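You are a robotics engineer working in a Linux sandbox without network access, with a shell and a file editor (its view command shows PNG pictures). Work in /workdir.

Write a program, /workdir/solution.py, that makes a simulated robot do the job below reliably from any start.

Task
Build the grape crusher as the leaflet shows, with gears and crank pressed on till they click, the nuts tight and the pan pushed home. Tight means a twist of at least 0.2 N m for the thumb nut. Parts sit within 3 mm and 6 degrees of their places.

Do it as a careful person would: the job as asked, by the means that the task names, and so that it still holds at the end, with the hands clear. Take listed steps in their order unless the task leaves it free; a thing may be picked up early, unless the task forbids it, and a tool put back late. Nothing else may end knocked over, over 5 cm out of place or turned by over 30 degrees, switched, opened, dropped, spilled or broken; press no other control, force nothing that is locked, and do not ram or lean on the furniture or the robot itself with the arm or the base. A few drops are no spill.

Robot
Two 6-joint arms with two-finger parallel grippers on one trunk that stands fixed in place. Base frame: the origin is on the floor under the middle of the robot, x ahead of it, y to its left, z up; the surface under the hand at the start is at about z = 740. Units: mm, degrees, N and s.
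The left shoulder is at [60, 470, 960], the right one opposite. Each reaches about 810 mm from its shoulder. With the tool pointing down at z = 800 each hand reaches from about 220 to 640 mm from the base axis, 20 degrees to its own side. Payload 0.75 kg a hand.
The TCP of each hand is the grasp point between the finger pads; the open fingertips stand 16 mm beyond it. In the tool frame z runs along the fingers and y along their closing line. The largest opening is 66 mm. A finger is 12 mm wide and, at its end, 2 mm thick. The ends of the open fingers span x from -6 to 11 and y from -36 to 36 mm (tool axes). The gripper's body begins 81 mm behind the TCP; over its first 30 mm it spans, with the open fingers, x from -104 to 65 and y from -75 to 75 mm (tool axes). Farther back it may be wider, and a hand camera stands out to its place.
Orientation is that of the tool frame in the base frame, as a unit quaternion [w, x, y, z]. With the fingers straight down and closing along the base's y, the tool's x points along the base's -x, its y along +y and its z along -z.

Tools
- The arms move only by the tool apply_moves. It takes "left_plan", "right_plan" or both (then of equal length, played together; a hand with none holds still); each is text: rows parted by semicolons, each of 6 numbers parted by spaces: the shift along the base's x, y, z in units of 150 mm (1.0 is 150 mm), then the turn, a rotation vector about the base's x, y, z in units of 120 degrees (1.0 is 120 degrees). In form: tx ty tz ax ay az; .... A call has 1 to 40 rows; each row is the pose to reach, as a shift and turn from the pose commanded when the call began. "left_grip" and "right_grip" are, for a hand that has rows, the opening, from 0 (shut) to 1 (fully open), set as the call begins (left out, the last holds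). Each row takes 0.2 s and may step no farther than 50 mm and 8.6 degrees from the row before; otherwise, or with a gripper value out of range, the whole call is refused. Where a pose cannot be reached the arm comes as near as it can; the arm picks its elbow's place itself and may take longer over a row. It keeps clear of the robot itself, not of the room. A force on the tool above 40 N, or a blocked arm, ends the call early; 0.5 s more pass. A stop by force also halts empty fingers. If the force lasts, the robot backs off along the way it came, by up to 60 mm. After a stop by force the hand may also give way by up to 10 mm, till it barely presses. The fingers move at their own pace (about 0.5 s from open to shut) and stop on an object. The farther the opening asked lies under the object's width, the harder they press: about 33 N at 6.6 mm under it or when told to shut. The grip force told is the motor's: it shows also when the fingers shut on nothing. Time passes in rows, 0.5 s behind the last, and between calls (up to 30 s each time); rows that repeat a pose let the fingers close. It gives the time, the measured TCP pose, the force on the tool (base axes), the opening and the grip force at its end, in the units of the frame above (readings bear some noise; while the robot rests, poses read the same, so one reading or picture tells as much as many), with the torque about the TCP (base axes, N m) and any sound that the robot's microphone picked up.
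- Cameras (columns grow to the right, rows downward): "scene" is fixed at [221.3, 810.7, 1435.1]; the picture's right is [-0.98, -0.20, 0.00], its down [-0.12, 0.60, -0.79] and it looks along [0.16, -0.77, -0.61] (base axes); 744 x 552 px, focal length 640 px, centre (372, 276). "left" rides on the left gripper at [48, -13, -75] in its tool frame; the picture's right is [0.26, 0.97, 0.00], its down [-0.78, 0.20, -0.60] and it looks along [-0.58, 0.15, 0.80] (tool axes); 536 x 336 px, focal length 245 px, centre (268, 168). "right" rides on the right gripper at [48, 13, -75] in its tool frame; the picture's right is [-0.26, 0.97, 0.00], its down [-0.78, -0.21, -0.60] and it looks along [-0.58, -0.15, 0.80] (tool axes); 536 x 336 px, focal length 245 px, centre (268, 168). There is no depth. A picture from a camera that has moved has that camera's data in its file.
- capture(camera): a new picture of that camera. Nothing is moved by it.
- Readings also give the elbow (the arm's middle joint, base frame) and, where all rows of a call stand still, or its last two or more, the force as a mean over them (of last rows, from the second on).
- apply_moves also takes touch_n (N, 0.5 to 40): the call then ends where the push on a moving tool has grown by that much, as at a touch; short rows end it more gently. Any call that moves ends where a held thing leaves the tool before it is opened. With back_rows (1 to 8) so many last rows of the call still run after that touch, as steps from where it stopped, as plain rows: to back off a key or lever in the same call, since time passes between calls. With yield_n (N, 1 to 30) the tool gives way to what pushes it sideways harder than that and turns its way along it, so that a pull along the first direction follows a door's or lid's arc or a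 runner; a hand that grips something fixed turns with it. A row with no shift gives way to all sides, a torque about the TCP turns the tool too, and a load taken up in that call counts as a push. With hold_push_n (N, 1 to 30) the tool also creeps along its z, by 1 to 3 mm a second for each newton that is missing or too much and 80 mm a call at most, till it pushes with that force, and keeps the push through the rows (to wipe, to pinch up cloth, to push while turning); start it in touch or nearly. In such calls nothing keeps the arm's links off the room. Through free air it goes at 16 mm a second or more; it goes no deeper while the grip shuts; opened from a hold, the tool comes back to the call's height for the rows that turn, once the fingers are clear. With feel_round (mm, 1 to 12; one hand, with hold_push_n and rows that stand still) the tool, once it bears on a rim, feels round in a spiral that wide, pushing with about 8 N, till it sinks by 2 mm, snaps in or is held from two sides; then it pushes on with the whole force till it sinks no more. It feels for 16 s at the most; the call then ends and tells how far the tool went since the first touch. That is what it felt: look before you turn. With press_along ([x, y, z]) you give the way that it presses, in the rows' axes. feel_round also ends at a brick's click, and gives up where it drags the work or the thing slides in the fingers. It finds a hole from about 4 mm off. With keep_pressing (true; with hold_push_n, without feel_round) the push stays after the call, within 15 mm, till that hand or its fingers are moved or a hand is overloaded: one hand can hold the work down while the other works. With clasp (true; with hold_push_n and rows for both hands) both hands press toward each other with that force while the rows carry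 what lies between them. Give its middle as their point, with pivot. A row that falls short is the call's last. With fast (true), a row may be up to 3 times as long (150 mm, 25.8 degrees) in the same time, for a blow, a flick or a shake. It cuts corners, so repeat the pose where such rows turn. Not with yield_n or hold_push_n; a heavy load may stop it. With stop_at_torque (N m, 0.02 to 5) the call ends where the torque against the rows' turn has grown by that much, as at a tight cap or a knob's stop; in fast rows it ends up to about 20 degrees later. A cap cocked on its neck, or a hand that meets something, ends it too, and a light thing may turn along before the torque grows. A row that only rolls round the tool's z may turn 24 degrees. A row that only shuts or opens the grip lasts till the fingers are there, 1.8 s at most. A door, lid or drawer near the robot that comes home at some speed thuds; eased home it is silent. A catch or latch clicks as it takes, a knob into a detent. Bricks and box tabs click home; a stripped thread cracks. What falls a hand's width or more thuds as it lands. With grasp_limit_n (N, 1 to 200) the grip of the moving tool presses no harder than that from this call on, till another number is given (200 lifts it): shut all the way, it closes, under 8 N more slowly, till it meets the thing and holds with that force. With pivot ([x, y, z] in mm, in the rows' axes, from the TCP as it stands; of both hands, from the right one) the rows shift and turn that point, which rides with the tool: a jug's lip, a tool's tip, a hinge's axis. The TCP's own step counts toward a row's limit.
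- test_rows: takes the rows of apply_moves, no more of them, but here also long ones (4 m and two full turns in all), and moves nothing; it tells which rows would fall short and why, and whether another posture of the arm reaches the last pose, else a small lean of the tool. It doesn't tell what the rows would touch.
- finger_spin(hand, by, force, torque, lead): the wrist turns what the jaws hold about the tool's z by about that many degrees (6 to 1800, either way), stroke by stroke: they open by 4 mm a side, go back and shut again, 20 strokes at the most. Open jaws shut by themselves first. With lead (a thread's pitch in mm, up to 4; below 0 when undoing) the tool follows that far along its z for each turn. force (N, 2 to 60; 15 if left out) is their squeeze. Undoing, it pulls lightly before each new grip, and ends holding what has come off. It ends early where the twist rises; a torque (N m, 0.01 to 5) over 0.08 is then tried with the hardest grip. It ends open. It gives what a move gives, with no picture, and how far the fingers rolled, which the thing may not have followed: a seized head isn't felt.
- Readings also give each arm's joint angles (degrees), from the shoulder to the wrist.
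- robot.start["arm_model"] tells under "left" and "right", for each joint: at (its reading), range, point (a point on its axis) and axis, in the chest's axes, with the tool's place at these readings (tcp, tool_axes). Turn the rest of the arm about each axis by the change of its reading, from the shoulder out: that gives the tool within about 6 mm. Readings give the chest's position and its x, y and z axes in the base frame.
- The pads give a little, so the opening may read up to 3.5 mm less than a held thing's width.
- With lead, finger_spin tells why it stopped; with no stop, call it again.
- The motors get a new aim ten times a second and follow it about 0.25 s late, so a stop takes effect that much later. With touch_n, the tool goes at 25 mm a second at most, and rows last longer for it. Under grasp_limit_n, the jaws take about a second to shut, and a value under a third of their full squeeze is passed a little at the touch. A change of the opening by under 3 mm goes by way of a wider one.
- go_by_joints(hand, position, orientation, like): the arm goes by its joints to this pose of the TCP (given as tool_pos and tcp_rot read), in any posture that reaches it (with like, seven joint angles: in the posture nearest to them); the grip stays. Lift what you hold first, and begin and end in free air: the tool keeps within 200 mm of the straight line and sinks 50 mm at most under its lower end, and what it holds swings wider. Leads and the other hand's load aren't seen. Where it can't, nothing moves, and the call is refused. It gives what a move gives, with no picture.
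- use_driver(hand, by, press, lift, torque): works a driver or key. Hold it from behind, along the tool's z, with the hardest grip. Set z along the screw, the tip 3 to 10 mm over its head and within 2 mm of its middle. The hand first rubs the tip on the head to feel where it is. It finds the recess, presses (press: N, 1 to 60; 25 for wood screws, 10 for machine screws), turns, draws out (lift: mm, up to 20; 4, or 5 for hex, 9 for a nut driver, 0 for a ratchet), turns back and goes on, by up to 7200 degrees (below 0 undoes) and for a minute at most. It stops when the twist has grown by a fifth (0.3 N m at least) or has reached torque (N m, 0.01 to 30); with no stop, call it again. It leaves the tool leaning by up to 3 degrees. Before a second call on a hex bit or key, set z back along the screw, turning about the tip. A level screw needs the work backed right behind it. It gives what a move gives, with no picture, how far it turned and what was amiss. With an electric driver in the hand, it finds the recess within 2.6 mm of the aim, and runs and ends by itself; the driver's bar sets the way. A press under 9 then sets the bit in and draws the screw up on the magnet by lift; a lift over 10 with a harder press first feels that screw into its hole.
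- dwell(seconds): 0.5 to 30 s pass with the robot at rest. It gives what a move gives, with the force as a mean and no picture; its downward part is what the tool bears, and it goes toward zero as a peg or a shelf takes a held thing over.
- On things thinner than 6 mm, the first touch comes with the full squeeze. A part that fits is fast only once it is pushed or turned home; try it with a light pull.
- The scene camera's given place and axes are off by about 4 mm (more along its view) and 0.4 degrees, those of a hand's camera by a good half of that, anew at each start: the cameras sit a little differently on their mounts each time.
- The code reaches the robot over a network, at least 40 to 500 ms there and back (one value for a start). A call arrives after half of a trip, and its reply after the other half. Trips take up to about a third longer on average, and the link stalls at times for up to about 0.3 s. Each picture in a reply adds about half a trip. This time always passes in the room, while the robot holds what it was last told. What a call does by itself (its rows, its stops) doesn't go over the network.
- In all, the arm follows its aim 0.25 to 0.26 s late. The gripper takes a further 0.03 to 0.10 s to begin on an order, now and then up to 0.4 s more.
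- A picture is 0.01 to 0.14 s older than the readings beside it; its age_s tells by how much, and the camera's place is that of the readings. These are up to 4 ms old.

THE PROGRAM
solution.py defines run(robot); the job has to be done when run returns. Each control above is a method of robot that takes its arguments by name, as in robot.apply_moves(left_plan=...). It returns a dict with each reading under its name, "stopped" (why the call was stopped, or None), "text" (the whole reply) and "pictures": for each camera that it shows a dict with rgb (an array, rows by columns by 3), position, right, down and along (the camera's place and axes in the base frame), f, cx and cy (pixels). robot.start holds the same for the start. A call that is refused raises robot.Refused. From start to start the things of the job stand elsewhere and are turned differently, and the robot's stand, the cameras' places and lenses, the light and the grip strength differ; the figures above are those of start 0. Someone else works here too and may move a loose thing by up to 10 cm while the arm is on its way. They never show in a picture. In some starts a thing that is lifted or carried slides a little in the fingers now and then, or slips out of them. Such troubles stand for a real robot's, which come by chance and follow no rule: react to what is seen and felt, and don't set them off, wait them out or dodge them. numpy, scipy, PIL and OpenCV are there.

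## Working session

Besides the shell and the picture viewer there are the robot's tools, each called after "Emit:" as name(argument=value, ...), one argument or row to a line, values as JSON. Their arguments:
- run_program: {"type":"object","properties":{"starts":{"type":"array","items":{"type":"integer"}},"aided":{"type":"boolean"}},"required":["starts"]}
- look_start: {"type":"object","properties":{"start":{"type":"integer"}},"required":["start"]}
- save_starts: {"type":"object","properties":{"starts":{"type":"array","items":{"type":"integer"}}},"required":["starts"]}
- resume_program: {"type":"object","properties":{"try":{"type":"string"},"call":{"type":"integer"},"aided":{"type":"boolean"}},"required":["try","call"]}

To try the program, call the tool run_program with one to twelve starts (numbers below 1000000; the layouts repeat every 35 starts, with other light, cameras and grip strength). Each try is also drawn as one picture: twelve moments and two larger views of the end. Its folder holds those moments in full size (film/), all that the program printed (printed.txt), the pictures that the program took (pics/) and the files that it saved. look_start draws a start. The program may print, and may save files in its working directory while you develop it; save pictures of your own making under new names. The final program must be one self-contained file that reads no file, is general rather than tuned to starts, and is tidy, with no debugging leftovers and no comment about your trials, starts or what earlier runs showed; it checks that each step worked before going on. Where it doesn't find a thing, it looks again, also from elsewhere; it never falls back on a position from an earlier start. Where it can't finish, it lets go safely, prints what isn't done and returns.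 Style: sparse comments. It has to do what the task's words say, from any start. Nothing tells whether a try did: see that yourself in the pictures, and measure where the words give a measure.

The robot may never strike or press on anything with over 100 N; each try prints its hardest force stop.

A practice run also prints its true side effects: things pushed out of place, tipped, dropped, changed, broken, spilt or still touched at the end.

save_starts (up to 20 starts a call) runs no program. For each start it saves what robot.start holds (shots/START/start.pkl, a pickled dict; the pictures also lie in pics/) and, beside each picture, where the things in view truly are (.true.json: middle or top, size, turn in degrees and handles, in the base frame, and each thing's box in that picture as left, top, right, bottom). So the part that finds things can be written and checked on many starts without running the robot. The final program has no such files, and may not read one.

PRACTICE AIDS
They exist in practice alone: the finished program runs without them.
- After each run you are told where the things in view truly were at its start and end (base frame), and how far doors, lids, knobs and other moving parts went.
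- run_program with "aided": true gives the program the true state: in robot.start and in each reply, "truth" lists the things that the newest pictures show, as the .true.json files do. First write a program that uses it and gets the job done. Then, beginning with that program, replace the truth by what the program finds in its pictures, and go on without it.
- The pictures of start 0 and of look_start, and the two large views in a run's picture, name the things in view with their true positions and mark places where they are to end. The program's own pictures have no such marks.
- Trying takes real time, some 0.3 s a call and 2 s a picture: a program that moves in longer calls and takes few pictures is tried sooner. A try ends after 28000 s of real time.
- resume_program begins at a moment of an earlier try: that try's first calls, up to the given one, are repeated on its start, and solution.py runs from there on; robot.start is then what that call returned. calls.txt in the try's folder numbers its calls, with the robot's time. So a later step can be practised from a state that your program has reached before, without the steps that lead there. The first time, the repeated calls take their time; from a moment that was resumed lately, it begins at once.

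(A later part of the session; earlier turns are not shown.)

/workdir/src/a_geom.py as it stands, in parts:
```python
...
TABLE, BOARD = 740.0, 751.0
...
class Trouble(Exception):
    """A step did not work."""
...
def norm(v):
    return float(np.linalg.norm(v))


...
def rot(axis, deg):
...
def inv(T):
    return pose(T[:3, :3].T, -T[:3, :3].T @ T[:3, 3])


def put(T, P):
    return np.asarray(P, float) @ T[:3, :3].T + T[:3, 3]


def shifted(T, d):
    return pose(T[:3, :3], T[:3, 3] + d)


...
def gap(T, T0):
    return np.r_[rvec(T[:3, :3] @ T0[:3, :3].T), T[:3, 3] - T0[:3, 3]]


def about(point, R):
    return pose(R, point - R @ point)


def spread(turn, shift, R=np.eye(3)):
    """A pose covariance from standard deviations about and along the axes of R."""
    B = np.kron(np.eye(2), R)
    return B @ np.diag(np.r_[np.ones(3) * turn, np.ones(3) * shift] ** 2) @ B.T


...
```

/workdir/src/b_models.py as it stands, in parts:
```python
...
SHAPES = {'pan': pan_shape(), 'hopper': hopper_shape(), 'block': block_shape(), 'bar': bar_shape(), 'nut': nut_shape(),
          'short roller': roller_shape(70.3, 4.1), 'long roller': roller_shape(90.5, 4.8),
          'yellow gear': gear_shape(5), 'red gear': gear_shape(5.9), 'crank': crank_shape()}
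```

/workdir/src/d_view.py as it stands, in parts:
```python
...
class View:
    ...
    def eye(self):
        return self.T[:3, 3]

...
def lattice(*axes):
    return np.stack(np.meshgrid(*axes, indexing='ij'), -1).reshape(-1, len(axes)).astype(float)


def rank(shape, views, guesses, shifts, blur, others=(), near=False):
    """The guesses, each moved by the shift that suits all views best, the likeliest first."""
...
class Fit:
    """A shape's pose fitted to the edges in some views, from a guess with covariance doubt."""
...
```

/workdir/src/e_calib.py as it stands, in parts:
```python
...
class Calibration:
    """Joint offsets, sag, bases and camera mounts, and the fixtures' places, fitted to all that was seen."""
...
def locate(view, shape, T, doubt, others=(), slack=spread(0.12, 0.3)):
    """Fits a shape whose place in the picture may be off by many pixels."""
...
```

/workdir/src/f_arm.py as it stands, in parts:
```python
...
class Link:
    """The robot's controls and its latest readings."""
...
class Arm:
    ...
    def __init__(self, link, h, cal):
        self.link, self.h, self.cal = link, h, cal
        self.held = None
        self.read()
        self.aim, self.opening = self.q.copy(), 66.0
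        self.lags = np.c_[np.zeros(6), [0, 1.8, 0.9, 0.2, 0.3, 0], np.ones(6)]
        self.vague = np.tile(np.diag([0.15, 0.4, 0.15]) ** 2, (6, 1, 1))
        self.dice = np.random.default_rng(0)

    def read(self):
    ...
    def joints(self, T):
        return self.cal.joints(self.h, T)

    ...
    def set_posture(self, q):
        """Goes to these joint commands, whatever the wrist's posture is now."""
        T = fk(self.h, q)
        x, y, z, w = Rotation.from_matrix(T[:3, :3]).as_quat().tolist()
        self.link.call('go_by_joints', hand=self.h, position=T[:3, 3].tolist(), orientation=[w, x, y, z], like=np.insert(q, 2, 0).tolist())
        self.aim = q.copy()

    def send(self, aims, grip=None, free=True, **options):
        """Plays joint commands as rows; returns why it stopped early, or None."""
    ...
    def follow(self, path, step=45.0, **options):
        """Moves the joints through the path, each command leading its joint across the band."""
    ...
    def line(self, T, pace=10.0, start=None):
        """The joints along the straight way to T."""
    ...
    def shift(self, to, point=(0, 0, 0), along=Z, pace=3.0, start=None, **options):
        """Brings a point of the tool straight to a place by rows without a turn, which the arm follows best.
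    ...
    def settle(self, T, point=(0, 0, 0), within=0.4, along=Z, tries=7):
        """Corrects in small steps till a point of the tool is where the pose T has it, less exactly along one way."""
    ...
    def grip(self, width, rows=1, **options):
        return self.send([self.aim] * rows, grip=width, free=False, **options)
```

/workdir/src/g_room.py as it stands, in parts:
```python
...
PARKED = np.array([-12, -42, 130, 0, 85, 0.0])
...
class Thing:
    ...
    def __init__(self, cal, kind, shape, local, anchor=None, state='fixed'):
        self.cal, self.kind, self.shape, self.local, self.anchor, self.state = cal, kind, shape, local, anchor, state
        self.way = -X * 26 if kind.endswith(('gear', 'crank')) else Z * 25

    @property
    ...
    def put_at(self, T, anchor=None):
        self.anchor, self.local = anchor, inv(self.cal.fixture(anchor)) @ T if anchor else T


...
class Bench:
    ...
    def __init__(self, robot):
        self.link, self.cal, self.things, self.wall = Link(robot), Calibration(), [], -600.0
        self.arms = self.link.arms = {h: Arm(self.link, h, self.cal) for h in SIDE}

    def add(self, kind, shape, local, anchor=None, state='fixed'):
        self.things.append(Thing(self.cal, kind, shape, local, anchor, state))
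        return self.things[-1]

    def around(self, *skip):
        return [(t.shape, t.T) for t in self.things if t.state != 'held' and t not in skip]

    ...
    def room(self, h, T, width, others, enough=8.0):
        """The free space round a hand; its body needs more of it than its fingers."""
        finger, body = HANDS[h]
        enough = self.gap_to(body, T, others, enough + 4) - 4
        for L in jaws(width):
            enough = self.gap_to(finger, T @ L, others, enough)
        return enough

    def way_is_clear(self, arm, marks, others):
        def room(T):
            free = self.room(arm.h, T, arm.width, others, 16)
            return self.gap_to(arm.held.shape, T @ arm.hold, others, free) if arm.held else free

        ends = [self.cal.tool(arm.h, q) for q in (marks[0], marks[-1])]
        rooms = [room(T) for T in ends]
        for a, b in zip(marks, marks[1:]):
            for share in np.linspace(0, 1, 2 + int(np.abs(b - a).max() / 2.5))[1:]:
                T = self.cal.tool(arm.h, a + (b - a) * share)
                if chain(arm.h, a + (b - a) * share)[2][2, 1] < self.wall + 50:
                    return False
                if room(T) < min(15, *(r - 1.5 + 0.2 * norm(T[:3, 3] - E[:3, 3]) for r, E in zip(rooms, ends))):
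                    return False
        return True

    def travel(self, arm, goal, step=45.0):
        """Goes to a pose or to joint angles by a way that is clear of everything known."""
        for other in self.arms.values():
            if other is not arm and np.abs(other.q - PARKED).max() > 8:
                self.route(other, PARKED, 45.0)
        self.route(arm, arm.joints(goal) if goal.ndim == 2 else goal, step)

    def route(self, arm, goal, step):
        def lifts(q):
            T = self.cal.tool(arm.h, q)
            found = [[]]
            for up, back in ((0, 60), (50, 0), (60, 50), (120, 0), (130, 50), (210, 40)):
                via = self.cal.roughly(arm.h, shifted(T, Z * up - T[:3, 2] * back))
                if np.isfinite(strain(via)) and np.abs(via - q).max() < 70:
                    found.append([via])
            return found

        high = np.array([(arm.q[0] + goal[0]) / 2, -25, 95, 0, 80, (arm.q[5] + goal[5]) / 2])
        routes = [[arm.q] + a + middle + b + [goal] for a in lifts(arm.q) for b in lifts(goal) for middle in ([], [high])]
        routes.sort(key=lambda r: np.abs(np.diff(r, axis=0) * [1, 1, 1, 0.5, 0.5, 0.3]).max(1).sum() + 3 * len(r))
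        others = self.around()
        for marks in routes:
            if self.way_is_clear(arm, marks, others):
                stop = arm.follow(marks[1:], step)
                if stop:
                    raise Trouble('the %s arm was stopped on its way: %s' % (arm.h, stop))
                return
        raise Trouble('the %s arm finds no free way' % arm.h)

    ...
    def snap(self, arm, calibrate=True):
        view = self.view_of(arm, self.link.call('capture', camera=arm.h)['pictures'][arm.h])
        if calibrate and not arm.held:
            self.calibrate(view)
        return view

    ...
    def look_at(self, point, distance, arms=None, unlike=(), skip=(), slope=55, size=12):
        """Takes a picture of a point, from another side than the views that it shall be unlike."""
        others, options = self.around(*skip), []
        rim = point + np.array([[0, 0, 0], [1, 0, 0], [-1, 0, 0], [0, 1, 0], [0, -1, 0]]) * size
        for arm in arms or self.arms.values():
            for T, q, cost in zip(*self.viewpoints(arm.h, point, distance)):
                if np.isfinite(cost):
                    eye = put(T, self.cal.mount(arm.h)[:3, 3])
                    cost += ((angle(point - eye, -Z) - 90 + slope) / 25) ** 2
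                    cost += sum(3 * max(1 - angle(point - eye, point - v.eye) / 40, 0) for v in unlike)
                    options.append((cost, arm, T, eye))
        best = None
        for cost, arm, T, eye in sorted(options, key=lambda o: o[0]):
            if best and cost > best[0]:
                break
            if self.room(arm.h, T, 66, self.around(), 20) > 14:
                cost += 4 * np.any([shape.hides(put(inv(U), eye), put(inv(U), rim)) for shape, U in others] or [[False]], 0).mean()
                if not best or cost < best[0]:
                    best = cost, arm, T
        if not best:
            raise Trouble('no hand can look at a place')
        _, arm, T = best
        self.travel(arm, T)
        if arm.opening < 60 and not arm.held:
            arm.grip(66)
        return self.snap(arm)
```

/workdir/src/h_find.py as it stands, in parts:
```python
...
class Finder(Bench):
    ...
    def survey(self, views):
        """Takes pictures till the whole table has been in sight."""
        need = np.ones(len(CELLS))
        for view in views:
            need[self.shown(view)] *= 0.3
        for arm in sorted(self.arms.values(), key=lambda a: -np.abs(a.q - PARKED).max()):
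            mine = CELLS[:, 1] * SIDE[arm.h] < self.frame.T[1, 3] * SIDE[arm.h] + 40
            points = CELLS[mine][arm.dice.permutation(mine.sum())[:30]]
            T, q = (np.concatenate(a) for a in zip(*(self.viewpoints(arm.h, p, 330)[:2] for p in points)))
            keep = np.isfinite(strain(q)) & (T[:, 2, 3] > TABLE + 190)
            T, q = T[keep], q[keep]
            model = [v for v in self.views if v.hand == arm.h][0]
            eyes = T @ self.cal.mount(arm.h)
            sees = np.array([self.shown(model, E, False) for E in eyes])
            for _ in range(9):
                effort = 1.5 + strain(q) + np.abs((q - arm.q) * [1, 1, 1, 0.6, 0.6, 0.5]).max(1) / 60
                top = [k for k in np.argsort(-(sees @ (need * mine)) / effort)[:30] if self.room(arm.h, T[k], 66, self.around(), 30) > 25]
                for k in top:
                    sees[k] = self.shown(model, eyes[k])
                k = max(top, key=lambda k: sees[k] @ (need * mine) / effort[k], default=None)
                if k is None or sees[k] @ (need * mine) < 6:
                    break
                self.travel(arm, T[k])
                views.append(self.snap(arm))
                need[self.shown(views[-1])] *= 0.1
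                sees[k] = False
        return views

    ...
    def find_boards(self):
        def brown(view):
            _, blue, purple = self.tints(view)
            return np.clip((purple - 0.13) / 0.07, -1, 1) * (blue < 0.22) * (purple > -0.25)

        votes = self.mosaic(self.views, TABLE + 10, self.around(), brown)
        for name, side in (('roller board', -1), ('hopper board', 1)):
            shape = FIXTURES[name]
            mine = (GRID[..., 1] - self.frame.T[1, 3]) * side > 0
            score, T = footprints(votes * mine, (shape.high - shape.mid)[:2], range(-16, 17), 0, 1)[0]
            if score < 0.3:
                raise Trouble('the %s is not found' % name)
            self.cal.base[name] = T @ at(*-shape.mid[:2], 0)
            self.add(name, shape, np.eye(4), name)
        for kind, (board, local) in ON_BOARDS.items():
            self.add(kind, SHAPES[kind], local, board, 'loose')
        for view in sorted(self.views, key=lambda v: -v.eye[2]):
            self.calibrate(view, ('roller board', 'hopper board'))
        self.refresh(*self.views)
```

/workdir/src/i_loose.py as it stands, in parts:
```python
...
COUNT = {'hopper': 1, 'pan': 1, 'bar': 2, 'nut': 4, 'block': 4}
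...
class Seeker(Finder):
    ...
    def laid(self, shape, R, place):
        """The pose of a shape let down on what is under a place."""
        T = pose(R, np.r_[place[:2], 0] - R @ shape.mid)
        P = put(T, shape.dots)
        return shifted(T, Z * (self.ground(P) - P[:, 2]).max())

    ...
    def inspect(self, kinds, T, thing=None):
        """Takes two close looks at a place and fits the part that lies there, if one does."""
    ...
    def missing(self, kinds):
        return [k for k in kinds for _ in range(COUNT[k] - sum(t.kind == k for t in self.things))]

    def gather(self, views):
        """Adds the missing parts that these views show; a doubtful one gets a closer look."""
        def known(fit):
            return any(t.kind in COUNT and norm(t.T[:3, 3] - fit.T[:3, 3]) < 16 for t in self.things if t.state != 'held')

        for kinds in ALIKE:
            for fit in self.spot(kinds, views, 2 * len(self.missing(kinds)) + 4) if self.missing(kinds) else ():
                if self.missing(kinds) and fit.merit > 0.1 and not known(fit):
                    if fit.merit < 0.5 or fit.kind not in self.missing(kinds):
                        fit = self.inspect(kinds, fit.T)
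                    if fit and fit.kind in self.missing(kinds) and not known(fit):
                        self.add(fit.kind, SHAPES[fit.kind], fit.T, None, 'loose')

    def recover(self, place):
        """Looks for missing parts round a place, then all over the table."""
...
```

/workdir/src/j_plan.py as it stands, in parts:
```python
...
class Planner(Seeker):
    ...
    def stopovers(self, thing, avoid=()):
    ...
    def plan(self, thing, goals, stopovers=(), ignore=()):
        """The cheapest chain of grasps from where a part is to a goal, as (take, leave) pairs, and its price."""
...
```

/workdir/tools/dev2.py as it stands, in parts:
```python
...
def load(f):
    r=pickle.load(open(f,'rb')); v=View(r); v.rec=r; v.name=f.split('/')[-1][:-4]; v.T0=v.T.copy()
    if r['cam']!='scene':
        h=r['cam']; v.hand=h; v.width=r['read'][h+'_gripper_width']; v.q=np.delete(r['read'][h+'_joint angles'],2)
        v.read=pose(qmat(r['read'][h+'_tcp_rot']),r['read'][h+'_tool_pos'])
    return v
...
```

```bash
cd /workdir && cat src/j_plan.py src/x_dev.py src/t6.py tools/dev2.py tools/p1.py
```

```text
# ---------------------------------------------------------------- grasps, and plans that chain them

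TIP = np.array([2.5, 0, 16.0])
STAND_OFF = 42.0


def fan(point, closing, approach, leans, depth, width, cost=0.0):
    """Grasps that close along one line, leaning about it, with the fingertips this far beyond a point."""
    grasps = []
    for lean, y in itertools.product(leans, (closing, -closing)):
        z = rot(closing, lean) @ approach
        R = np.array([np.cross(y, z), y, z]).T
        grasps.append((pose(R, point + z * depth - R @ TIP), width, cost))
    return grasps


def grasps_of(kind):
    o = np.zeros(3)
    if kind == 'block':
        return (fan(o, X, -Z, range(0, 181, 6), 4.5, 18) + fan(o, Y, -Z, range(0, 181, 15), 5, 27.8, 1.0)
                + fan(6 * Z, Y, -Z, range(30, 55, 6), 6, 27.8, 0.5)
                               + fan(9.5 * Y, Z, X, range(0, 360, 15), 5, 16.6, 1.5))
    if kind == 'nut':
        return fan(2.5 * Z, Y, -Z, range(0, 181, 9), 4, 25.8)
    if kind == 'bar':
        spots = [(y * Y + 4.75 * Z, abs(y) / 50) for y in (0, 20, -20, 44, -44, 60, -60)]
        return sum((fan(p, X, -Z, range(0, 66, 6), 4.5, 14, c) + fan(p, X, Z, range(0, 61, 15), 2.3, 14, c)
                    + fan(p, Z, X, range(-60, 61, 15), 4, 8.5, c) for p, c in spots), [])
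    if kind.endswith('roller'):
        return sum((fan(x * X, Y, -Z, range(-50, 21, 10), 5, 39.2, abs(x) / 20) for x in (0, -12)), [])
    if kind.endswith('gear'):
        return [(G, w, 1.5 * (1 - G[0, 2])) for G, w, _ in fan(o, rot(X, 15) @ Y, rot(X, 15) @ -Z, range(-90, 1, 10), 3, 45.4)]
    if kind == 'crank':
        return [(pose(rot(X, a)) @ G, w, (a / 70) ** 2) for a in range(-48, 49, 12) for G, w, _ in fan(o, Y, -Z, range(-80, 1, 10), 5, 21.2)]
    if kind == 'pan':
        return fan(-62 * X, Y, -Z, range(-70, -9, 10), 4, 16) + sum((fan([-48.8, y, 12], X, -Z, range(-50, 51, 10), 7, 2, 0.5) for y in (-24, 24)), [])
    return (fan([0, 41, 36], unit([0, 46.1, -8.9]), -unit([0, 8.9, 46.1]), range(-60, 61, 10), 7, 1.7)
            + fan([44.1, 0, 36], unit([46.1, 0, -6.2]), -unit([6.2, 0, 46.1]), range(-60, 61, 10), 7, 1.7))


def spins(kind):
    """The turns that leave a part as it is."""
    axis, step = {'nut': (Z, 15), 'pan': (Z, 360), 'crank': (Z, 360), 'short roller': (X, 6), 'long roller': (X, 6),
                  'yellow gear': (X, 30), 'red gear': (X, 30)}.get(kind, (Z, 180))
    return np.array([pose(rot(axis, a)) for a in range(0, 360, step)])


def usable(kind, G, width):
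    """Whether a grasp leaves the rest of the hand clear of the part."""
    finger, body = HANDS['left']
    shape = SHAPES[kind]
    return apart(body, G, shape, np.eye(4), 9) > 8 and min(apart(finger, G @ L, shape, np.eye(4), 2) for L in jaws(width + 6)) > 1.5


class Station:
    """A pose at which a part may be taken or left; way leads out of it."""

    def __init__(self, T, way, cost=0.0, role='table'):
        self.T, self.way, self.cost, self.role = T, np.asarray(way, float), cost, role


class Grasp:
    def __init__(self, arm, T, width, station):
        self.arm, self.T, self.width, self.station = arm, T, width, station


class Planner(Seeker):
    """Finds how to take a part and get it to a goal, setting it down or handing it over on the way if need be."""

    grasp_lists = {}

    def free_spots(self, thing, avoid=()):
        """Level places with room round them for a part, well spread."""
        size = max(thing.shape.radius * 0.75, 30)
        P = lattice(np.arange(-200, 160, 20), np.arange(-560, 500, 20), [0]) + self.frame.T[:3, 3]
        rims = np.array([self.ground(P + d) for d in ring(2, 0, min(thing.shape.radius, 62) + 6, 12)])
        P[:, 2] = rims[0] + 12
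        others = [(t.shape, t.T) for t in self.things if t is not thing and t.state != 'held' and not t.kind.endswith('board')]
        posts = [(np.vstack(t.shape.solids[1:]), t.T) for t in self.things if t.kind.endswith('board')]
        room = np.min([shape.depth(put(inv(T), P)) for shape, T in others + list(avoid)], 0)
        for V, T in posts:
            room = np.minimum(room, np.linalg.norm(put(T, V)[:, None, :2] - P[:, :2], axis=2).min(0))
        reach = np.min([np.linalg.norm(P - shoulder(h), axis=1) for h in SIDE], 0)
        keep = (np.ptp(rims, axis=0) == 0) & (room > size + 8) & (reach < 680) & (reach > 370) & (P[:, 0] - self.frame.T[0, 3] > size - 225)
        P, score, spots = P[keep], np.minimum(room[keep], size + 40) - 0.06 * np.linalg.norm(P[keep] - self.frame.T[:3, 3] + 130 * X, axis=1), []
        while len(P) and len(spots) < 14:
            spots.append(P[score.argmax()])
            far = np.linalg.norm(P - spots[-1], axis=1) > 55
            P, score = P[far], score[far]
        return spots

    def stopovers(self, thing, avoid=()):
        sides = [(up, period) for up, period in SIDES_UP[thing.kind][:4 if thing.kind == 'block' else 3 if thing.kind == 'nut' else 1]]
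        stations = [Station(self.laid(thing.shape, rot(Z, a) @ onto(up, Z), p), 25 * Z, 0.0 if up[2] > 0.9 else 1.5)
                    for p in self.free_spots(thing, avoid) for up, period in sides for a in range(0, period, 15 if up[2] > 0.9 else 30)]
        if thing.kind == 'bar':
            stations += [Station(pose(rot(Z, a) @ rot(X, b) @ rot(Y, c), [400, 0, 1010]), 0 * Z, 1.5, 'air')
                         for a in range(0, 180, 30) for b in (-40, 0, 40, 90) for c in range(0, 360, 30)]
        return stations

    def reach_costs(self, h, T, way):
        """A quick price for tool poses, from the arm's posture and the table alone."""
        cost = np.full(T.shape[:-2], np.inf)
        body = HANDS[h][1]
        ok = (T[..., 2, 2] < 0.3) & (T[..., 2, :3] @ body.V[::3].T + T[..., 2, 3:] > TABLE + 8).all(-1)
        T, way = T[ok], np.broadcast_to(way, cost.shape + (3,))[ok]
        back, out = T.copy(), T.copy()
        back[:, :3, 3] -= T[:, :3, 2] * STAND_OFF
        out[:, :3, 3] += way
        q = [self.cal.roughly(h, U) for U in (T, back, out)]
        swing = np.maximum(np.abs(q[1] - q[0]).max(1), np.abs(q[2] - q[0]).max(1))
        cost[ok] = np.nan_to_num(strain(q[0]) + 0.5 * np.maximum(strain(q[1]), strain(q[2])) + (swing / 30) ** 4 + 0.8 * (1 + T[:, 2, 2]), nan=np.inf, posinf=np.inf)
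        return cost

    def crowding(self, thing, grasp, others):
        """The price of how little room a grasp leaves at a station."""
        h, T, way = grasp.arm.h, grasp.T, grasp.station.way
        wide = grasp.width + (5 if grasp.station.role == 'goal' else 7)
        room = self.room(h, T, wide, others)
        if room > 0.7:
            near = min(self.room(h, shifted(T, -T[:3, 2] * d), wide, others) for d in (12, 26, STAND_OFF))
            room = min(room, near, *(self.room(h, shifted(T, way * share), grasp.width, others) for share in (0.5, 1)))
        if room > 0.7 and grasp.station.role == 'table':
            lifted = shifted(grasp.station.T, 6 * Z)
            room = min(room, self.gap_to(thing.shape, lifted, others, 6) * 2 - 3)
        return 1.5 * (1 - room / 8) ** 2 if room > 0.7 else np.inf

    def hand_parts(self, h, T, width):
        finger, body = HANDS[h]
        return [(body, T)] + [(finger, T @ L) for L in jaws(width)]

    def plan(self, thing, goals, stopovers=(), ignore=()):
        """The cheapest chain of grasps from where a part is to a goal, as (take, leave) pairs, and its price."""
        kind, arms = thing.kind, list(self.arms.values())
        if kind not in self.grasp_lists:
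            self.grasp_lists[kind] = [g for g in grasps_of(kind) if usable(kind, *g[:2])]
        classes = [(arm, *g) for arm in arms for g in self.grasp_lists[kind]]
        holder = next((a for a in arms if a.held is thing), None)
        if holder:
            classes.append((holder, inv(holder.hold), holder.span, 0.0))
        start = Station(thing.T, thing.way, 0.0, 'start')
        stations, S = [start] + list(goals) + list(stopovers), spins(kind)
        places = np.array([s.T for s in stations])[:, None, None] @ S[None, None]
        G, hands = np.array([c[1] for c in classes]), np.array([c[0].h for c in classes])
        ways = np.array([s.way for s in stations])[:, None, None]
        table = np.empty((len(stations), len(classes), len(S)), np.float32)
        for h in SIDE:
            table[:, hands == h] = self.reach_costs(h, places @ G[None, hands == h, None], ways)
        table += np.array([c[3] for c in classes])[:, None] / 2 + np.array([s.cost for s in stations])[:, None, None] / 2
        if holder:
            table[0], table[0, -1] = np.inf, 0
        air = np.array([s.role == 'air' for s in stations])
        others, checked = self.around(thing, *ignore), {(0, len(classes) - 1, 0)} if holder else set()
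        costs, other_hand = table.min(2), hands[:, None] != np.array(list(SIDE))
        for _ in range(4000):
            chain, price = cheapest(costs, len(goals), air, other_hand, len(classes) - 1 if holder else None)
            if not chain:
                break
            steps, sound = [], True
            for m, k in chain:
                n = int(table[m, k].argmin())
                steps.append(Grasp(classes[k][0], places[m, 0, n] @ G[k], classes[k][2], stations[m]))
                steps[-1].part = places[m, 0, n]
                if sound and (m, k, n) not in checked:
                    checked.add((m, k, n))
                    extra = self.crowding(thing, steps[-1], others)
                    table[m, k, n] += extra
                    costs[m, k], sound = table[m, k].min(), extra < 0.25
            for i in range(1, len(steps) - 1, 2):
                give, take = steps[i:i + 2]
                if sound and give.station.role == 'air' and not self.can_pass(give, take):
                    costs[chain[i + 1]], sound = np.inf, False
            if sound:
                return list(zip(steps[::2], steps[1::2])), price
        return None, np.inf

    def can_pass(self, give, take):
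        giver = self.hand_parts(give.arm.h, give.T, give.width + 12)
        return (norm(give.T[:3, 3] - take.T[:3, 3]) > 38 and angle(give.T[:3, 2], take.T[:3, 2]) > 70
                and min(self.room(take.arm.h, shifted(take.T, -take.T[:3, 2] * d), take.width + 14, giver, 14) for d in (0, STAND_OFF)) > 12)


def cheapest(costs, goals, air, other_hand, held):
    """The best chain of (station, grasp) from station 0 to one of the next few, by up to three grasps.

    In the air a part can only pass from one hand to the other."""
    first = 1 + goals
    values, moves = [costs[1:first].min(0)], []
    for _ in range(2 if len(costs) > first else 0):
        onward = costs[first:] + values[-1]
        if held is not None:
            onward[:, held] = np.inf
        by_hand = np.stack([np.where(air[first:, None] & ~other_hand[:, j], np.inf, onward) for j in (0, 1)])
        then, rest = by_hand.argmin(2), by_hand.min(2)
        mine = other_hand[:, 0].astype(int)
        total = costs[first:] + rest[mine].T + 3.0
        via = total.argmin(0)
        moves.append((first + via, then[mine, via]))
        values.append(total.min(0))
    totals = costs[0] + np.array(values)
    legs, k = np.unravel_index(totals.argmin(), totals.shape)
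    price, chain = float(totals[legs, k]), [(0, k)]
    if not np.isfinite(price):
        return None, price
    for via, then in moves[:legs][::-1]:
        chain += [(via[k], k), (via[k], then[k])]
        k = then[k]
    return chain + [(1 + costs[1:first, k].argmin(), k)], price

import pickle, time as _time
_LOG = open('log.txt', 'w')
def say(*a):
    _LOG.write(' '.join(np.array2string(np.asarray(x), precision=2, suppress_small=True) if isinstance(x, np.ndarray) else '%.2f' % x if isinstance(x, float) else str(x) for x in a) + '\n'); _LOG.flush()
_N = [0]
TRUTH = {}
_snap, _call = Bench.view_of, Link.call
def _view_of(self, arm, picture):
    v = _snap(self, arm, picture); v.n = _N[0]; _N[0] += 1
    pickle.dump(dict(pic={k: picture[k] for k in ('position', 'right', 'down', 'along', 'f', 'cx', 'cy')}, rgb=cv2.imencode('.png', v.rgb[..., ::-1])[1], hand=arm.h, q=arm.q, width=arm.width, x=self.cal.x.copy(), base=dict(self.cal.base),
        things=[(t.kind, t.state, t.T) for t in self.things], hold=(arm.held.kind, arm.hold) if arm.held else None, time=self.link.last['time'], truth=self.link.truth), open('v%03d.pkl' % v.n, 'wb'))
    say('  view', v.n, arm.h, 't', float(self.link.last['time']), 'call', self.link.n)
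    return v
Bench.view_of = _view_of
Link.n, Link.truth = 0, None
def _linkcall(self, name, **k):
    r = _call(self, name, **k); self.n += 1
    if 'truth' in r: self.truth = r['truth']
    if r.get('stopped'): say('  STOP', name, r['stopped'][:150])
    for line in r['text'].split('\n'):
        if 'out of reach' in line or 'sound' in line or 'click' in line or 'thud' in line: say('  TEXT', self.n, line[:250])
    return r
Link.call = _linkcall
_add = Calibration.add
def _caladd(self, view, name, fit):
    T = self.expect(view, name)[0]; _add(self, view, name, fit)
    say('    cal', name, 'sup', float(fit.support), 'size', int(fit.size), 'strain', float(fit.strain), gap(fit.T, T))
Calibration.add = _caladd

def run(robot):
    b = Bench(robot); arm = b.arms['right']
    arm.set_posture(np.array([0, -10, 100, 0, 70, 0.0]))
    rng, out = np.random.default_rng(1), []
    start = fk('right', arm.aim)
    while len(out) < 420:
        if len(out) % 2:
            T = pose(leaning(rng.uniform(-180, 180), rng.uniform(0, 60), rng.uniform(-180, 180)), [rng.uniform(230, 480), rng.uniform(-620, -200), rng.uniform(750, 1000)])
            q = ik('right', T)
        else:
            q = rng.uniform([-30, -60, 30, -145, 10, -168], [90, 60, 168, 145, 119, 168])
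        if not np.isfinite(strain(q)) or fk('right', q)[2, 3] < 745: continue
        qs = [arm.aim + (q - arm.aim) * (i + 1) / 30 for i in range(30)]
        rows = [gap(fk('right', a), start) for a in qs]
        try:
            text = robot.test_rows(right_plan='; '.join(' '.join('%.6f' % v for v in np.r_[d[3:] / 150, d[:3] / 120]) for d in rows))['text']
        except robot.Refused as e:
            text = 'refused ' + str(e)
        out.append((q, text))
    pickle.dump((arm.aim, out), open('tests.pkl', 'wb'))
import pickle,sys,os,glob,time
sys.path.insert(0,'/workdir/tools')
for _f in sorted(glob.glob('/workdir/src/[a-k]_*.py')): exec(compile(open(_f).read(),_f,'exec'))
from PIL import Image, ImageDraw
from scipy.optimize import least_squares
np.set_printoptions(precision=2,suppress=True,linewidth=170)
def qmat(q): return Rotation.from_quat([q[1],q[2],q[3],q[0]]).as_matrix()
def load(f):
    r=pickle.load(open(f,'rb')); v=View(r); v.rec=r; v.name=f.split('/')[-1][:-4]; v.T0=v.T.copy()
    if r['cam']!='scene':
        h=r['cam']; v.hand=h; v.width=r['read'][h+'_gripper_width']; v.q=np.delete(r['read'][h+'_joint angles'],2)
        v.read=pose(qmat(r['read'][h+'_tcp_rot']),r['read'][h+'_tool_pos'])
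    return v
_s=open('/workdir/tools/dev.py').read()
exec(_s[_s.index('def overlay'):_s.index('def quickmask')]); exec(_s[_s.index('def multifit'):])
def crop_at(v,items,P,half,s):
    u,w=np.rint(v.project(P)).astype(int); return overlay(v,items,s,(u-half,w-half,u+half,w+half),v.w==536)
def shapefit(build,P0,views,T,sched,fixed=(),step=2,pw=.3,doubt=None,slack=(.15,.4),others=(),verbose=True):
    "build(p)->(solids,marks); one pose, per-view slack"
    ks=[k for k in P0 if k not in fixed]; p=dict(P0); T0=T.copy(); K=len(ks); off=np.zeros((len(views),6))
    L=np.linalg.inv(spread(5,5) if doubt is None else doubt); S=np.linalg.inv(spread(*slack))
    for sg in sched:
        so,mk=build(p); sh=Shape(so,step,mk)
        def pts(x):
            q=dict(p); q.update(zip(ks,x)); so,mk=build(q); V=np.vstack(list(so)+[m for m,_ in mk]); return V[sh.a]*(1-sh.t)+V[sh.b]*sh.t
        x0=np.array([p[k] for k in ks],float); dP=np.array([(pts(x0+.01*e)-sh.P)/.01 for e in np.eye(K)]).reshape(K,len(sh.P),3)
        N=K+6+6*len(views); H=np.zeros((N,N)); g=np.zeros(N); rs=[]
        for j,v in enumerate(views):
            U=moved(T,off[j]); s=Sight(v,sh,U,others); b=slice(K+6+6*j,K+12+6*j); H[b,b]+=S; g[b]-=S@off[j]
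            if len(s.i)<5: rs.append(0); continue
            Q,uv,n,size=s.lines(U); e,tr=nearest_edge(*find_edges(v,uv,n,max(3,round(2.5*sg))),sg)
            a=(np.c_[n,-(n*Q[:,:2]).sum(1)/Q[:,2]]*v.f/Q[:,2:])@v.T[:3,:3].T
            Jp=np.hstack([np.cross(sh.P[s.i]@U[:3,:3].T,a)*math.pi/180,a]); Jk=np.einsum('kni,ni->nk',dP[:,s.i],a@U[:3,:3])
            J=np.hstack([Jk,Jp,Jp]); w=tr*np.minimum(size,14)*np.where(s.outline,1,.6)/(8*sg**2); ix=np.r_[np.arange(K+6),K+6+6*j+np.arange(6)]
            H[np.ix_(ix,ix)]+=J.T@(J*w[:,None]); g[ix]+=J.T@(w*e); rs.append(tr@size/size.sum())
        H[:K,:K]+=np.eye(K)*pw**2*(1 if sg<3.5 else 10); H[K:K+6,K:K+6]+=L; g[K:K+6]+=L@gap(T0,T)
        dx=np.linalg.solve(H,g)
        for k,d_ in zip(ks,dx): p[k]+=d_
        T=moved(T,dx[K:K+6]); off+=dx[K+6:].reshape(-1,6)
    if verbose: print({k:round(float(v),1) for k,v in p.items()},np.array(rs),gap(T,T0))
    so,mk=build(p); return p,Shape(so,step,mk),[moved(T,d) for d in off],T
def getter(p): return lambda s:[p[k] for k in s.split()]
SCH=(6,5,4,4,3,3,2,2,1.5,1.5,1,1,.8,.8,.7,.7,.7)

def loadv(f, cal=None):
    "a view saved by x_dev; cal = the calibration to place it with (else the one at the time)"
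    r=pickle.load(open(f,'rb')); pic=dict(r['pic'],rgb=cv2.imdecode(r['rgb'],1)[...,::-1]); v=View(pic); v.rec=r; v.name=f.split('/')[-1][:-4]
    v.hand,v.q,v.width=r['hand'],r['q'],r['width']
    if cal is None:
        cal=Calibration(); cal.x=r['x']; cal.base=r['base']
    v.cal=cal; v.T=cal.camera(v.hand,v.q); v.set_fingers(cal.tool(v.hand,v.q),v.width); return v
def loadcal(d):
    c=Calibration(); c.x,c.cov,c.seen,c.base=pickle.load(open(d+'/cal.pkl','rb')); return c
def bench(d,cls=None,calfile=True,k=-1):
    "an offline bench with the views of a run"
    b=(cls or Finder).__new__(cls or Finder); fs=sorted(glob.glob(d+'/v*.pkl'))
    b.cal=loadcal(d); b.things=[]; b.wood={}; b.wall=b.cal.fixture("frame")[1,3]+WALL; b.all=[loadv(f,b.cal) for f in fs]; return b
exec(open('/workdir/tools/dev2.py').read())
class FA:
    def __init__(s,h): s.h=h; s.held=None; s.q=PARKED
def fake(x,y):
    b=Planner.__new__(Planner); b.cal=Calibration(); b.things=[]; b.cal.base['frame']=at(x,y,740); b.frame=b.add('frame',FRAME,np.eye(4),'frame'); b.wall=y+WALL
    b.add('leaflet',LEAFLET,at(180,0,0),'frame'); b.arms={h:FA(h) for h in SIDE}; return b
def best_at(b,kind,st):
    th=Thing(b.cal,kind,SHAPES[kind],st[0].T); out={}
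    gs=[g for g in grasps_of(kind) if usable(kind,*g[:2])]; G=np.array([g[0] for g in gs]); S=spins(kind); others=b.around()
    for h in SIDE:
        T=np.array([s.T for s in st])[:,None,None]@S[None,None]@G[None,:,None]; c=b.reach_costs(h,T,st[0].way)+np.array([g[2] for g in gs])[:,None]+np.array([s.cost for s in st])[:,None,None]; best=(np.inf,None)
        for i in np.argsort(c.ravel())[:400]:
            k=np.unravel_index(i,c.shape)
            if not c[k]<best[0]: break
            e=c[k]+b.crowding(th,Grasp(b.arms[h],T[k],gs[k[1]][1],st[k[0]]),others)
            if e<best[0]: best=(e,angle(T[k][:3,2],-Z),gs[k[1]][1],k[0])
        out[h]=best
    return ' '.join('%s%.1f/%d/w%d/%d'%(h[0].upper(),*v) for h,v in out.items() if v[1] is not None) or 'NONE'
if __name__=='__main__':
  print({k:(len(grasps_of(k)),sum(usable(k,*g[:2]) for g in grasps_of(k))) for k in SHAPES})
  for x,y in ((480,-150),(480,55),(530,-50),(535,0),(532,50),(579,-55),(576,-97)):
    b=fake(x,y); F=b.frame.T; print('==',x,y)
    def go(kind,p,way,alts):
        r=best_at(b,kind,[Station(F@pose(R,np.add(p,(0,0,dz))),way-dz*Z,c,'goal') for R,dz,c in alts]); b.add(kind,SHAPES[kind],at(*p),'frame','built'); return r
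    I=np.eye(3); b.add('pan',SHAPES['pan'],at(-6,0,31),'frame','built')
    print(' blocks',' | '.join(go('block',(a,c,95.3),34*Z,[(I,0,0),(I,23,1.5)]) for a in (50,-50) for c in (21,-21)))
    print(' rollers',' | '.join(go(k,(0,c,99.5),30*Z,[(I,d,d/5) for d in (0,3,6,9,12)]) for k,c in (('short roller',21),('long roller',-21))))
    print(' bars',' | '.join(go('bar',(a,0,114.5),34*Z,[(rot(Y,-r),r/8,r/4) for r in (0,4,8)]) for a in (50,-50)))
```

```bash
cd /workdir; ls runs | tail -30; ls start0/pics
```

```text
007_start4
008_start1
008_start15
008_start4
009_start0
010_start0
010_start1
011_start0
011_start1
012_start1
013_start0
014_start0
014_start2
015_start0
015_start3
016_start1
016_start6
017_start0
017_start1
017_start11
017_start12
017_start13
017_start2
017_start20
017_start28
017_start4
017_start5
017_start6
017_start7
018_start0
000_left.json
000_left.png
000_right.json
000_right.png
000_scene.json
000_scene.png
```

View /workdir/start0/pics/000_scene.png

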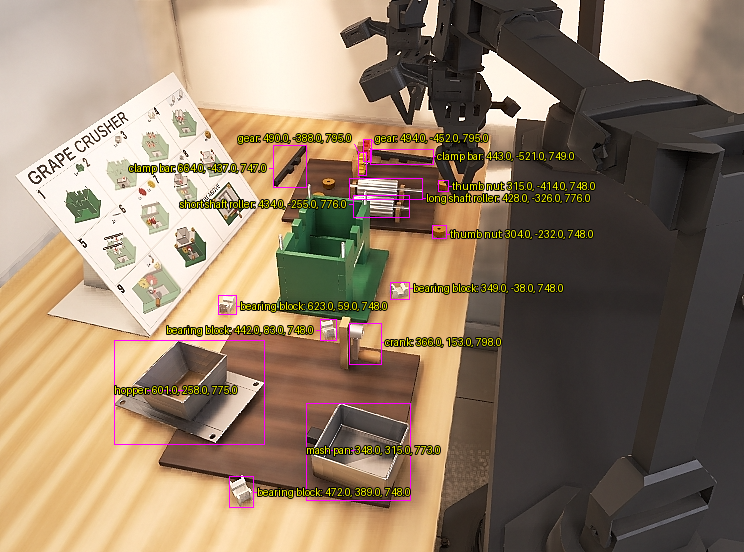

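```bash
cd /workdir && cat tools/truth.py | head -30; python - <<'E'
import pickle
r=pickle.load(open('runs/017_start0/v005.pkl','rb'))
print(type(r['truth'])); 
t=r['truth']
print(str(t)[:1500])
E
head -30 runs/017_start0/calls.txt; ls runs/017_start0 | head -50
```

```text
import json,glob
def truth(n):
    T={}
    for c in ('scene','left','right'):
        for t in json.load(open(f'/workdir/shots/{n}/pics/000_{c}.true.json'))['things']:
            T[(t['name'],tuple(t['centre']))]=t
    return list(T.values())
<class 'list'>
[{'name': 'mash pan', 'centre': [348.0, 315.0, 773.0], 'size': [89.0, 124.0, 44.0], 'yaw': 81.0, 'tilt': 0, 'foot_top_z': [751.0, 795.0]}, {'name': 'bearing block', 'centre': [623.0, 59.0, 748.0], 'size': [28.0, 18.0, 17.0], 'yaw': 89.0, 'tilt': 0, 'foot_top_z': [740.0, 757.0]}, {'name': 'bearing block', 'centre': [349.0, -38.0, 748.0], 'size': [28.0, 18.0, 17.0], 'yaw': 29.0, 'tilt': 0, 'foot_top_z': [740.0, 757.0]}, {'name': 'bearing block', 'centre': [442.0, 83.0, 748.0], 'size': [28.0, 18.0, 17.0], 'yaw': -59.0, 'tilt': 0, 'foot_top_z': [740.0, 757.0]}, {'name': 'bearing block', 'centre': [472.0, 389.0, 748.0], 'size': [28.0, 18.0, 17.0], 'yaw': -45.0, 'tilt': 0, 'foot_top_z': [740.0, 757.0]}, {'name': 'short shaft roller', 'centre': [434.0, -255.0, 776.0], 'size': [40.0, 40.0, 131.0], 'yaw': -86.0, 'tilt': 90, 'foot_top_z': [753.0, 799.0]}, {'name': 'long shaft roller', 'centre': [428.0, -326.0, 776.0], 'size': [40.0, 40.0, 151.0], 'yaw': -86.0, 'tilt': 90, 'foot_top_z': [753.0, 799.0]}, {'name': 'clamp bar', 'centre': [443.0, -521.0, 749.0], 'size': [180.0, 14.0, 18.0], 'yaw': 176.0, 'tilt': 0, 'foot_top_z': [740.0, 758.0]}, {'name': 'clamp bar', 'centre': [664.0, -437.0, 747.0], 'size': [180.0, 14.0, 18.0], 'yaw': -94.0, 'tilt': 90, 'foot_top_z':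 [740.0, 754.0]}, {'name': 'hopper', 'centre': [601.0, 258.0, 775.0], 'size': [180.0, 114.0, 50.0], 'yaw': -15.0, 'tilt': 6, 'foot_top_z': [740.0, 810.0]}, {'name': 'gear', 'centre': [490.0, -388.0, 795.0], 'size': [47.0, 47.0,
1 0.9 s go_by_joints
2 1.8 s go_by_joints
3 5.1 s apply_moves
4 7.5 s apply_moves
5 7.7 s capture
6 12.6 s apply_moves
7 12.8 s capture
8 16.3 s apply_moves
9 16.5 s capture
10 22.1 s apply_moves
11 25.4 s apply_moves
12 25.6 s capture
13 29.2 s apply_moves
14 29.4 s capture
15 33.6 s apply_moves
16 34.0 s capture
17 38.1 s apply_moves
18 38.3 s capture
19 41.1 s apply_moves
20 41.3 s capture
21 44.0 s apply_moves
22 44.1 s capture
23 49.0 s apply_moves
24 49.2 s capture
25 52.5 s apply_moves
26 52.7 s capture
27 58.7 s apply_moves
28 64.3 s apply_moves
29 64.5 s capture
30 67.0 s apply_moves
cal.pkl
calls.txt
film
film.png
log.txt
looks.pkl
pics
printed.txt
solution.py
v000.pkl
v001.pkl
v002.pkl
v003.pkl
v004.pkl
v005.pkl
v006.pkl
v007.pkl
v008.pkl
v009.pkl
v010.pkl
v011.pkl
v012.pkl
v013.pkl
v014.pkl
v015.pkl
v016.pkl
v017.pkl
v018.pkl
v019.pkl
v020.pkl
v021.pkl
v022.pkl
v023.pkl
v024.pkl
v025.pkl
v026.pkl
v027.pkl
v028.pkl
v029.pkl
v030.pkl
v031.pkl
v032.pkl
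v033.pkl
v034.pkl
v035.pkl
v036.pkl
v037.pkl
v038.pkl
```

```bash
cd /workdir && cat > src/k_hand.py <<'E'


# ---------------------------------------------------------------- taking, carrying and leaving parts

def pivoted(doubt, lever):
    """A pose covariance about a point, for a body whose origin lies at lever from it."""
    B = np.eye(6)
    B[3:, :3] = np.cross(np.eye(3), lever).T * math.pi / 180
    return B @ doubt @ B.T


class Handler(Planner):
    """Moves parts about, checking each grasp by the fingers' width and by sight."""

    def confirm(self, thing):
        """Makes sure of how a loose part lies; one that is not there is looked for."""
        if thing.kind in COUNT and not thing.sure:
            place = thing.T
            fit = self.inspect((thing.kind,), place, thing)
            if not fit:
                self.things.remove(thing)
                self.recover(place[:3, 3])
                raise Trouble('a %s was not where it had been seen' % thing.kind)
            thing.put_at(fit.T)
            thing.sure = True

    def refit(self, thing, view):
        """Corrects the pose of a part that a hand is over; False if it is not there."""
        fit = locate(view, thing.shape, thing.T, spread(1.5, 1.5), self.around(thing))
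        if fit.support > 0.5 and fit.strain < 25:
            thing.put_at(fit.T, thing.anchor)
            return True
        return False

    def widest(self, arm, T, width, others):
        for extra in (22, 16, 12, 9, 7):
            if all(self.room(arm.h, shifted(T, -T[:3, 2] * d), min(width + extra, 66), others) > 2.5 for d in (0, 12, 26)):
                break
        return min(width + extra, 66)

    def take(self, thing, grasp):
        arm, G = grasp.arm, inv(thing.T) @ grasp.T
        self.travel(arm, shifted(grasp.T, -grasp.T[:3, 2] * STAND_OFF), opening=self.widest(arm, grasp.T, grasp.width, self.around(thing)))
        thing.sure = False
        if not self.refit(thing, self.snap(arm)):
            raise Trouble('a %s has moved' % thing.kind)
        self.close_on(arm, thing, thing.T @ G, grasp.width)
        self.lift(arm, thing.way)
        self.see_hold(arm, self.snap(arm))

    def close_on(self, arm, thing, T, width):
        arm.inside = True
        stop = arm.follow(arm.line(shifted(T, -T[:3, 2] * 6))) or arm.shift(put(T, TIP), TIP, T[:3, 2])
        if stop:
            raise Trouble('the fingers met something beside a %s' % thing.kind)
        arm.settle(T, TIP, 0.7, T[:3, 2], 2)
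        arm.grip(0)
        if not -4.5 < arm.width - width < 2.5:
            raise Trouble('the fingers did not close on a %s as they should' % thing.kind)
        arm.hold = inv(arm.T) @ thing.T
        arm.hold[1, 3] -= put(arm.hold, put(inv(thing.T) @ T, TIP))[1]
        arm.held, arm.span, arm.clasp, thing.state = thing, width, arm.width, 'held'

    def lift(self, arm, way):
        stop = arm.follow(arm.line(shifted(arm.T, way)))
        arm.inside = False
        if stop:
            raise Trouble('a %s did not come away: %s' % (arm.held.kind, stop))

    def see_hold(self, arm, view):
        """Finds how a part lies between the fingers, in which it may have turned or slid."""
        thing, tool, others = arm.held, arm.T, self.around()
        T, pad, R = tool @ arm.hold, put(tool, TIP - 4 * Z), tool[:3, :3]
        doubt = pivoted(spread([2, 5, 2], [2.5, 0.4, 2.5], R), T[:3, 3] - pad)
        fit = Fit(thing.shape, [view], T, doubt, (5, 4, 3, 2, 1.4, 1, 0.8, 0.8), others, True)
        if fit.support < 0.72:
            steps = np.arange(-9, 9.1, 1.5)
            guesses = rank(thing.shape, [view], [about(pad, rot(R[:, 1], a)) @ T for a in range(-45, 46, 3)], lattice(steps, [0], steps) @ R.T, 3, others, True)
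            fits = [Fit(thing.shape, [view], U, doubt, (5, 4, 3, 2, 1.4, 1, 0.8, 0.8), others, True) for U in guesses[:4]]
            fit = max(fits + [fit], key=lambda f: f.support + 0.05 * (f is fit))
        if fit.support < 0.45 or arm.width < arm.clasp - 5:
            arm.held = None
            self.things.remove(thing)
            self.lost_at = tool[:3, 3]
            raise Trouble('a %s is not in the hand' % thing.kind)
        arm.hold = inv(tool) @ fit.T
        return fit

    def let_go(self, arm, T, state, anchor=None):
        """Opens the fingers and draws them back, leaving the part at T."""
        thing = arm.held
        arm.grip(self.widest(arm, arm.T, arm.span, self.around()))
        arm.held, thing.state = None, state
        thing.put_at(T, anchor)
        self.draw_back(arm)

    def draw_back(self, arm, way=None):
        way = -arm.T[:3, 2] * STAND_OFF if way is None else way
        arm.follow(arm.line(shifted(arm.T, way)), free=False)
        arm.inside = False

    def set_down(self, thing, leave):
        arm = leave.arm
        self.travel(arm, shifted(leave.T, 25 * Z))
        self.see_hold(arm, self.snap(arm))
        T = leave.part @ inv(arm.hold)
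        if norm(gap(T, leave.T)[:3]) > 6:
            return
        arm.inside = True
        if arm.follow(arm.line(shifted(T, 6 * Z))) or arm.shift(put(T, TIP) - 0.5 * Z, TIP, free=False):
            self.lift(arm, 25 * Z)
        self.let_go(arm, self.laid(thing.shape, leave.part[:3, :3], put(arm.T @ arm.hold, thing.shape.mid)), 'loose')
        thing.way, thing.sure = 25 * Z, self.refit(thing, self.snap(arm))

    def fetch(self, thing, goals, avoid=()):
        """Gets a part into a hand that can leave it at one of the goals, and returns how."""
        for _ in range(9):
            if thing.state != 'held':
                self.confirm(thing)
            legs, price = self.plan(thing, goals)
            if price > 6:
                legs, price = self.plan(thing, goals, self.stopovers(thing, avoid))
            if not legs:
                raise Trouble('no grasp gets a %s to its place' % thing.kind)
            take, leave = legs[0]
            if thing.state != 'held':
                self.take(thing, take)
            elif len(legs) == 1:
                return leave
            else:
                self.set_down(thing, leave)
        raise Trouble('a %s does not get into a fit grasp' % thing.kind)

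    def regain(self):
        """After a trouble, gets the hands into free air and finds what has gone astray."""
        for arm in self.arms.values():
            if arm.inside and arm.held:
                self.lift(arm, 25 * Z)
            elif arm.inside:
                arm.grip(min(max(arm.opening, arm.width + 8), 66))
                self.draw_back(arm)
            if arm.held:
                self.see_hold(arm, self.snap(arm))
        self.recover(self.lost_at)
E
python - <<'E'
import re
p='/workdir/src/g_room.py'; s=open(p).read()
s=s.replace("""        self.way = -X * 26 if kind.endswith(('gear', 'crank')) else Z * 25
""","""        self.way, self.sure = -X * 26 if kind.endswith(('gear', 'crank')) else Z * 25, False
""")
s=s.replace("""    def travel(self, arm, goal, step=45.0):
        \"\"\"Goes to a pose or to joint angles by a way that is clear of everything known.\"\"\"
        for other in self.arms.values():
            if other is not arm and np.abs(other.q - PARKED).max() > 8:
                self.route(other, PARKED, 45.0)
        self.route(arm, arm.joints(goal) if goal.ndim == 2 else goal, step)

    def route(self, arm, goal, step):
""","""    def travel(self, arm, goal, opening=None):
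        \"\"\"Goes to a pose or to joint angles by a way that is clear of everything known.\"\"\"
        for other in self.arms.values():
            if other is not arm and np.abs(other.q - PARKED).max() > 8:
                self.route(other, PARKED)
        self.route(arm, arm.joints(goal) if goal.ndim == 2 else goal, opening)

    def route(self, arm, goal, opening=None):
""")
s=s.replace("""        high = np.array([(arm.q[0]""","""        if arm.adrift:
            arm.set_posture(arm.q)
        high = np.array([(arm.q[0]""")
s=s.replace("stop = arm.follow(marks[1:], step)","stop = arm.follow(marks[1:], 30.0 if arm.held else 45.0, grip=opening)")
s=s.replace("""        self.travel(arm, T)
        if arm.opening < 60 and not arm.held:
            arm.grip(66)
        return""","""        self.travel(arm, T, None if arm.held else 66)
        return""")
s=s.replace("free = self.room(arm.h, T, arm.width, others, 16)","free = self.room(arm.h, T, max(arm.width, opening or 0), others, 16)")
s=s.replace("def way_is_clear(self, arm, marks, others):","def way_is_clear(self, arm, marks, others, opening):")
s=s.replace("if self.way_is_clear(arm, marks, others):","if self.way_is_clear(arm, marks, others, opening):")
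s=s.replace("self.link, self.cal, self.things, self.wall = Link(robot), Calibration(), [], -600.0","self.link, self.cal, self.things, self.wall = Link(robot), Calibration(), [], -600.0\n        self.lost_at = np.array([450, 0, TABLE])")
open(p,'w').write(s)
p='/workdir/src/f_arm.py'; s=open(p).read()
s=s.replace("        self.held = None\n","        self.held, self.inside, self.adrift = None, False, False\n")
s=s.replace("""        self.aim = q.copy()

    def send""","""        self.aim, self.adrift = q.copy(), False

    def send""")
open(p,'w').write(s)
p='/workdir/src/h_find.py'; s=open(p).read()
s=s.replace("self.travel(arm, T[k])","self.travel(arm, T[k], None if arm.held else 66)")
s=s.replace("""            self.add(kind, SHAPES[kind], local, board, 'loose')""","""            self.add(kind, SHAPES[kind], local, board, 'loose')""")
open(p,'w').write(s)
p='/workdir/src/i_loose.py'; s=open(p).read()
s=s.replace("""                    if fit.merit < 0.5 or fit.kind not in self.missing(kinds):
                        fit = self.inspect(kinds, fit.T)
                    if fit and fit.kind in self.missing(kinds) and not known(fit):
                        self.add(fit.kind, SHAPES[fit.kind], fit.T, None, 'loose')
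""","""                    if fit.merit < 0.5 or fit.kind not in self.missing(kinds):
                        fit = self.inspect(kinds, fit.T)
                    if fit and fit.kind in self.missing(kinds) and not known(fit):
                        self.add(fit.kind, SHAPES[fit.kind], fit.T, None, 'loose')
""")
open(p,'w').write(s)
E
sed -i 's/\[a-k\]_/[a-m]_/' tools/dev2.py; grep -n "a-m" tools/dev2.py
```

```text
3:for _f in sorted(glob.glob('/workdir/src/[a-m]_*.py')): exec(compile(open(_f).read(),_f,'exec'))
```

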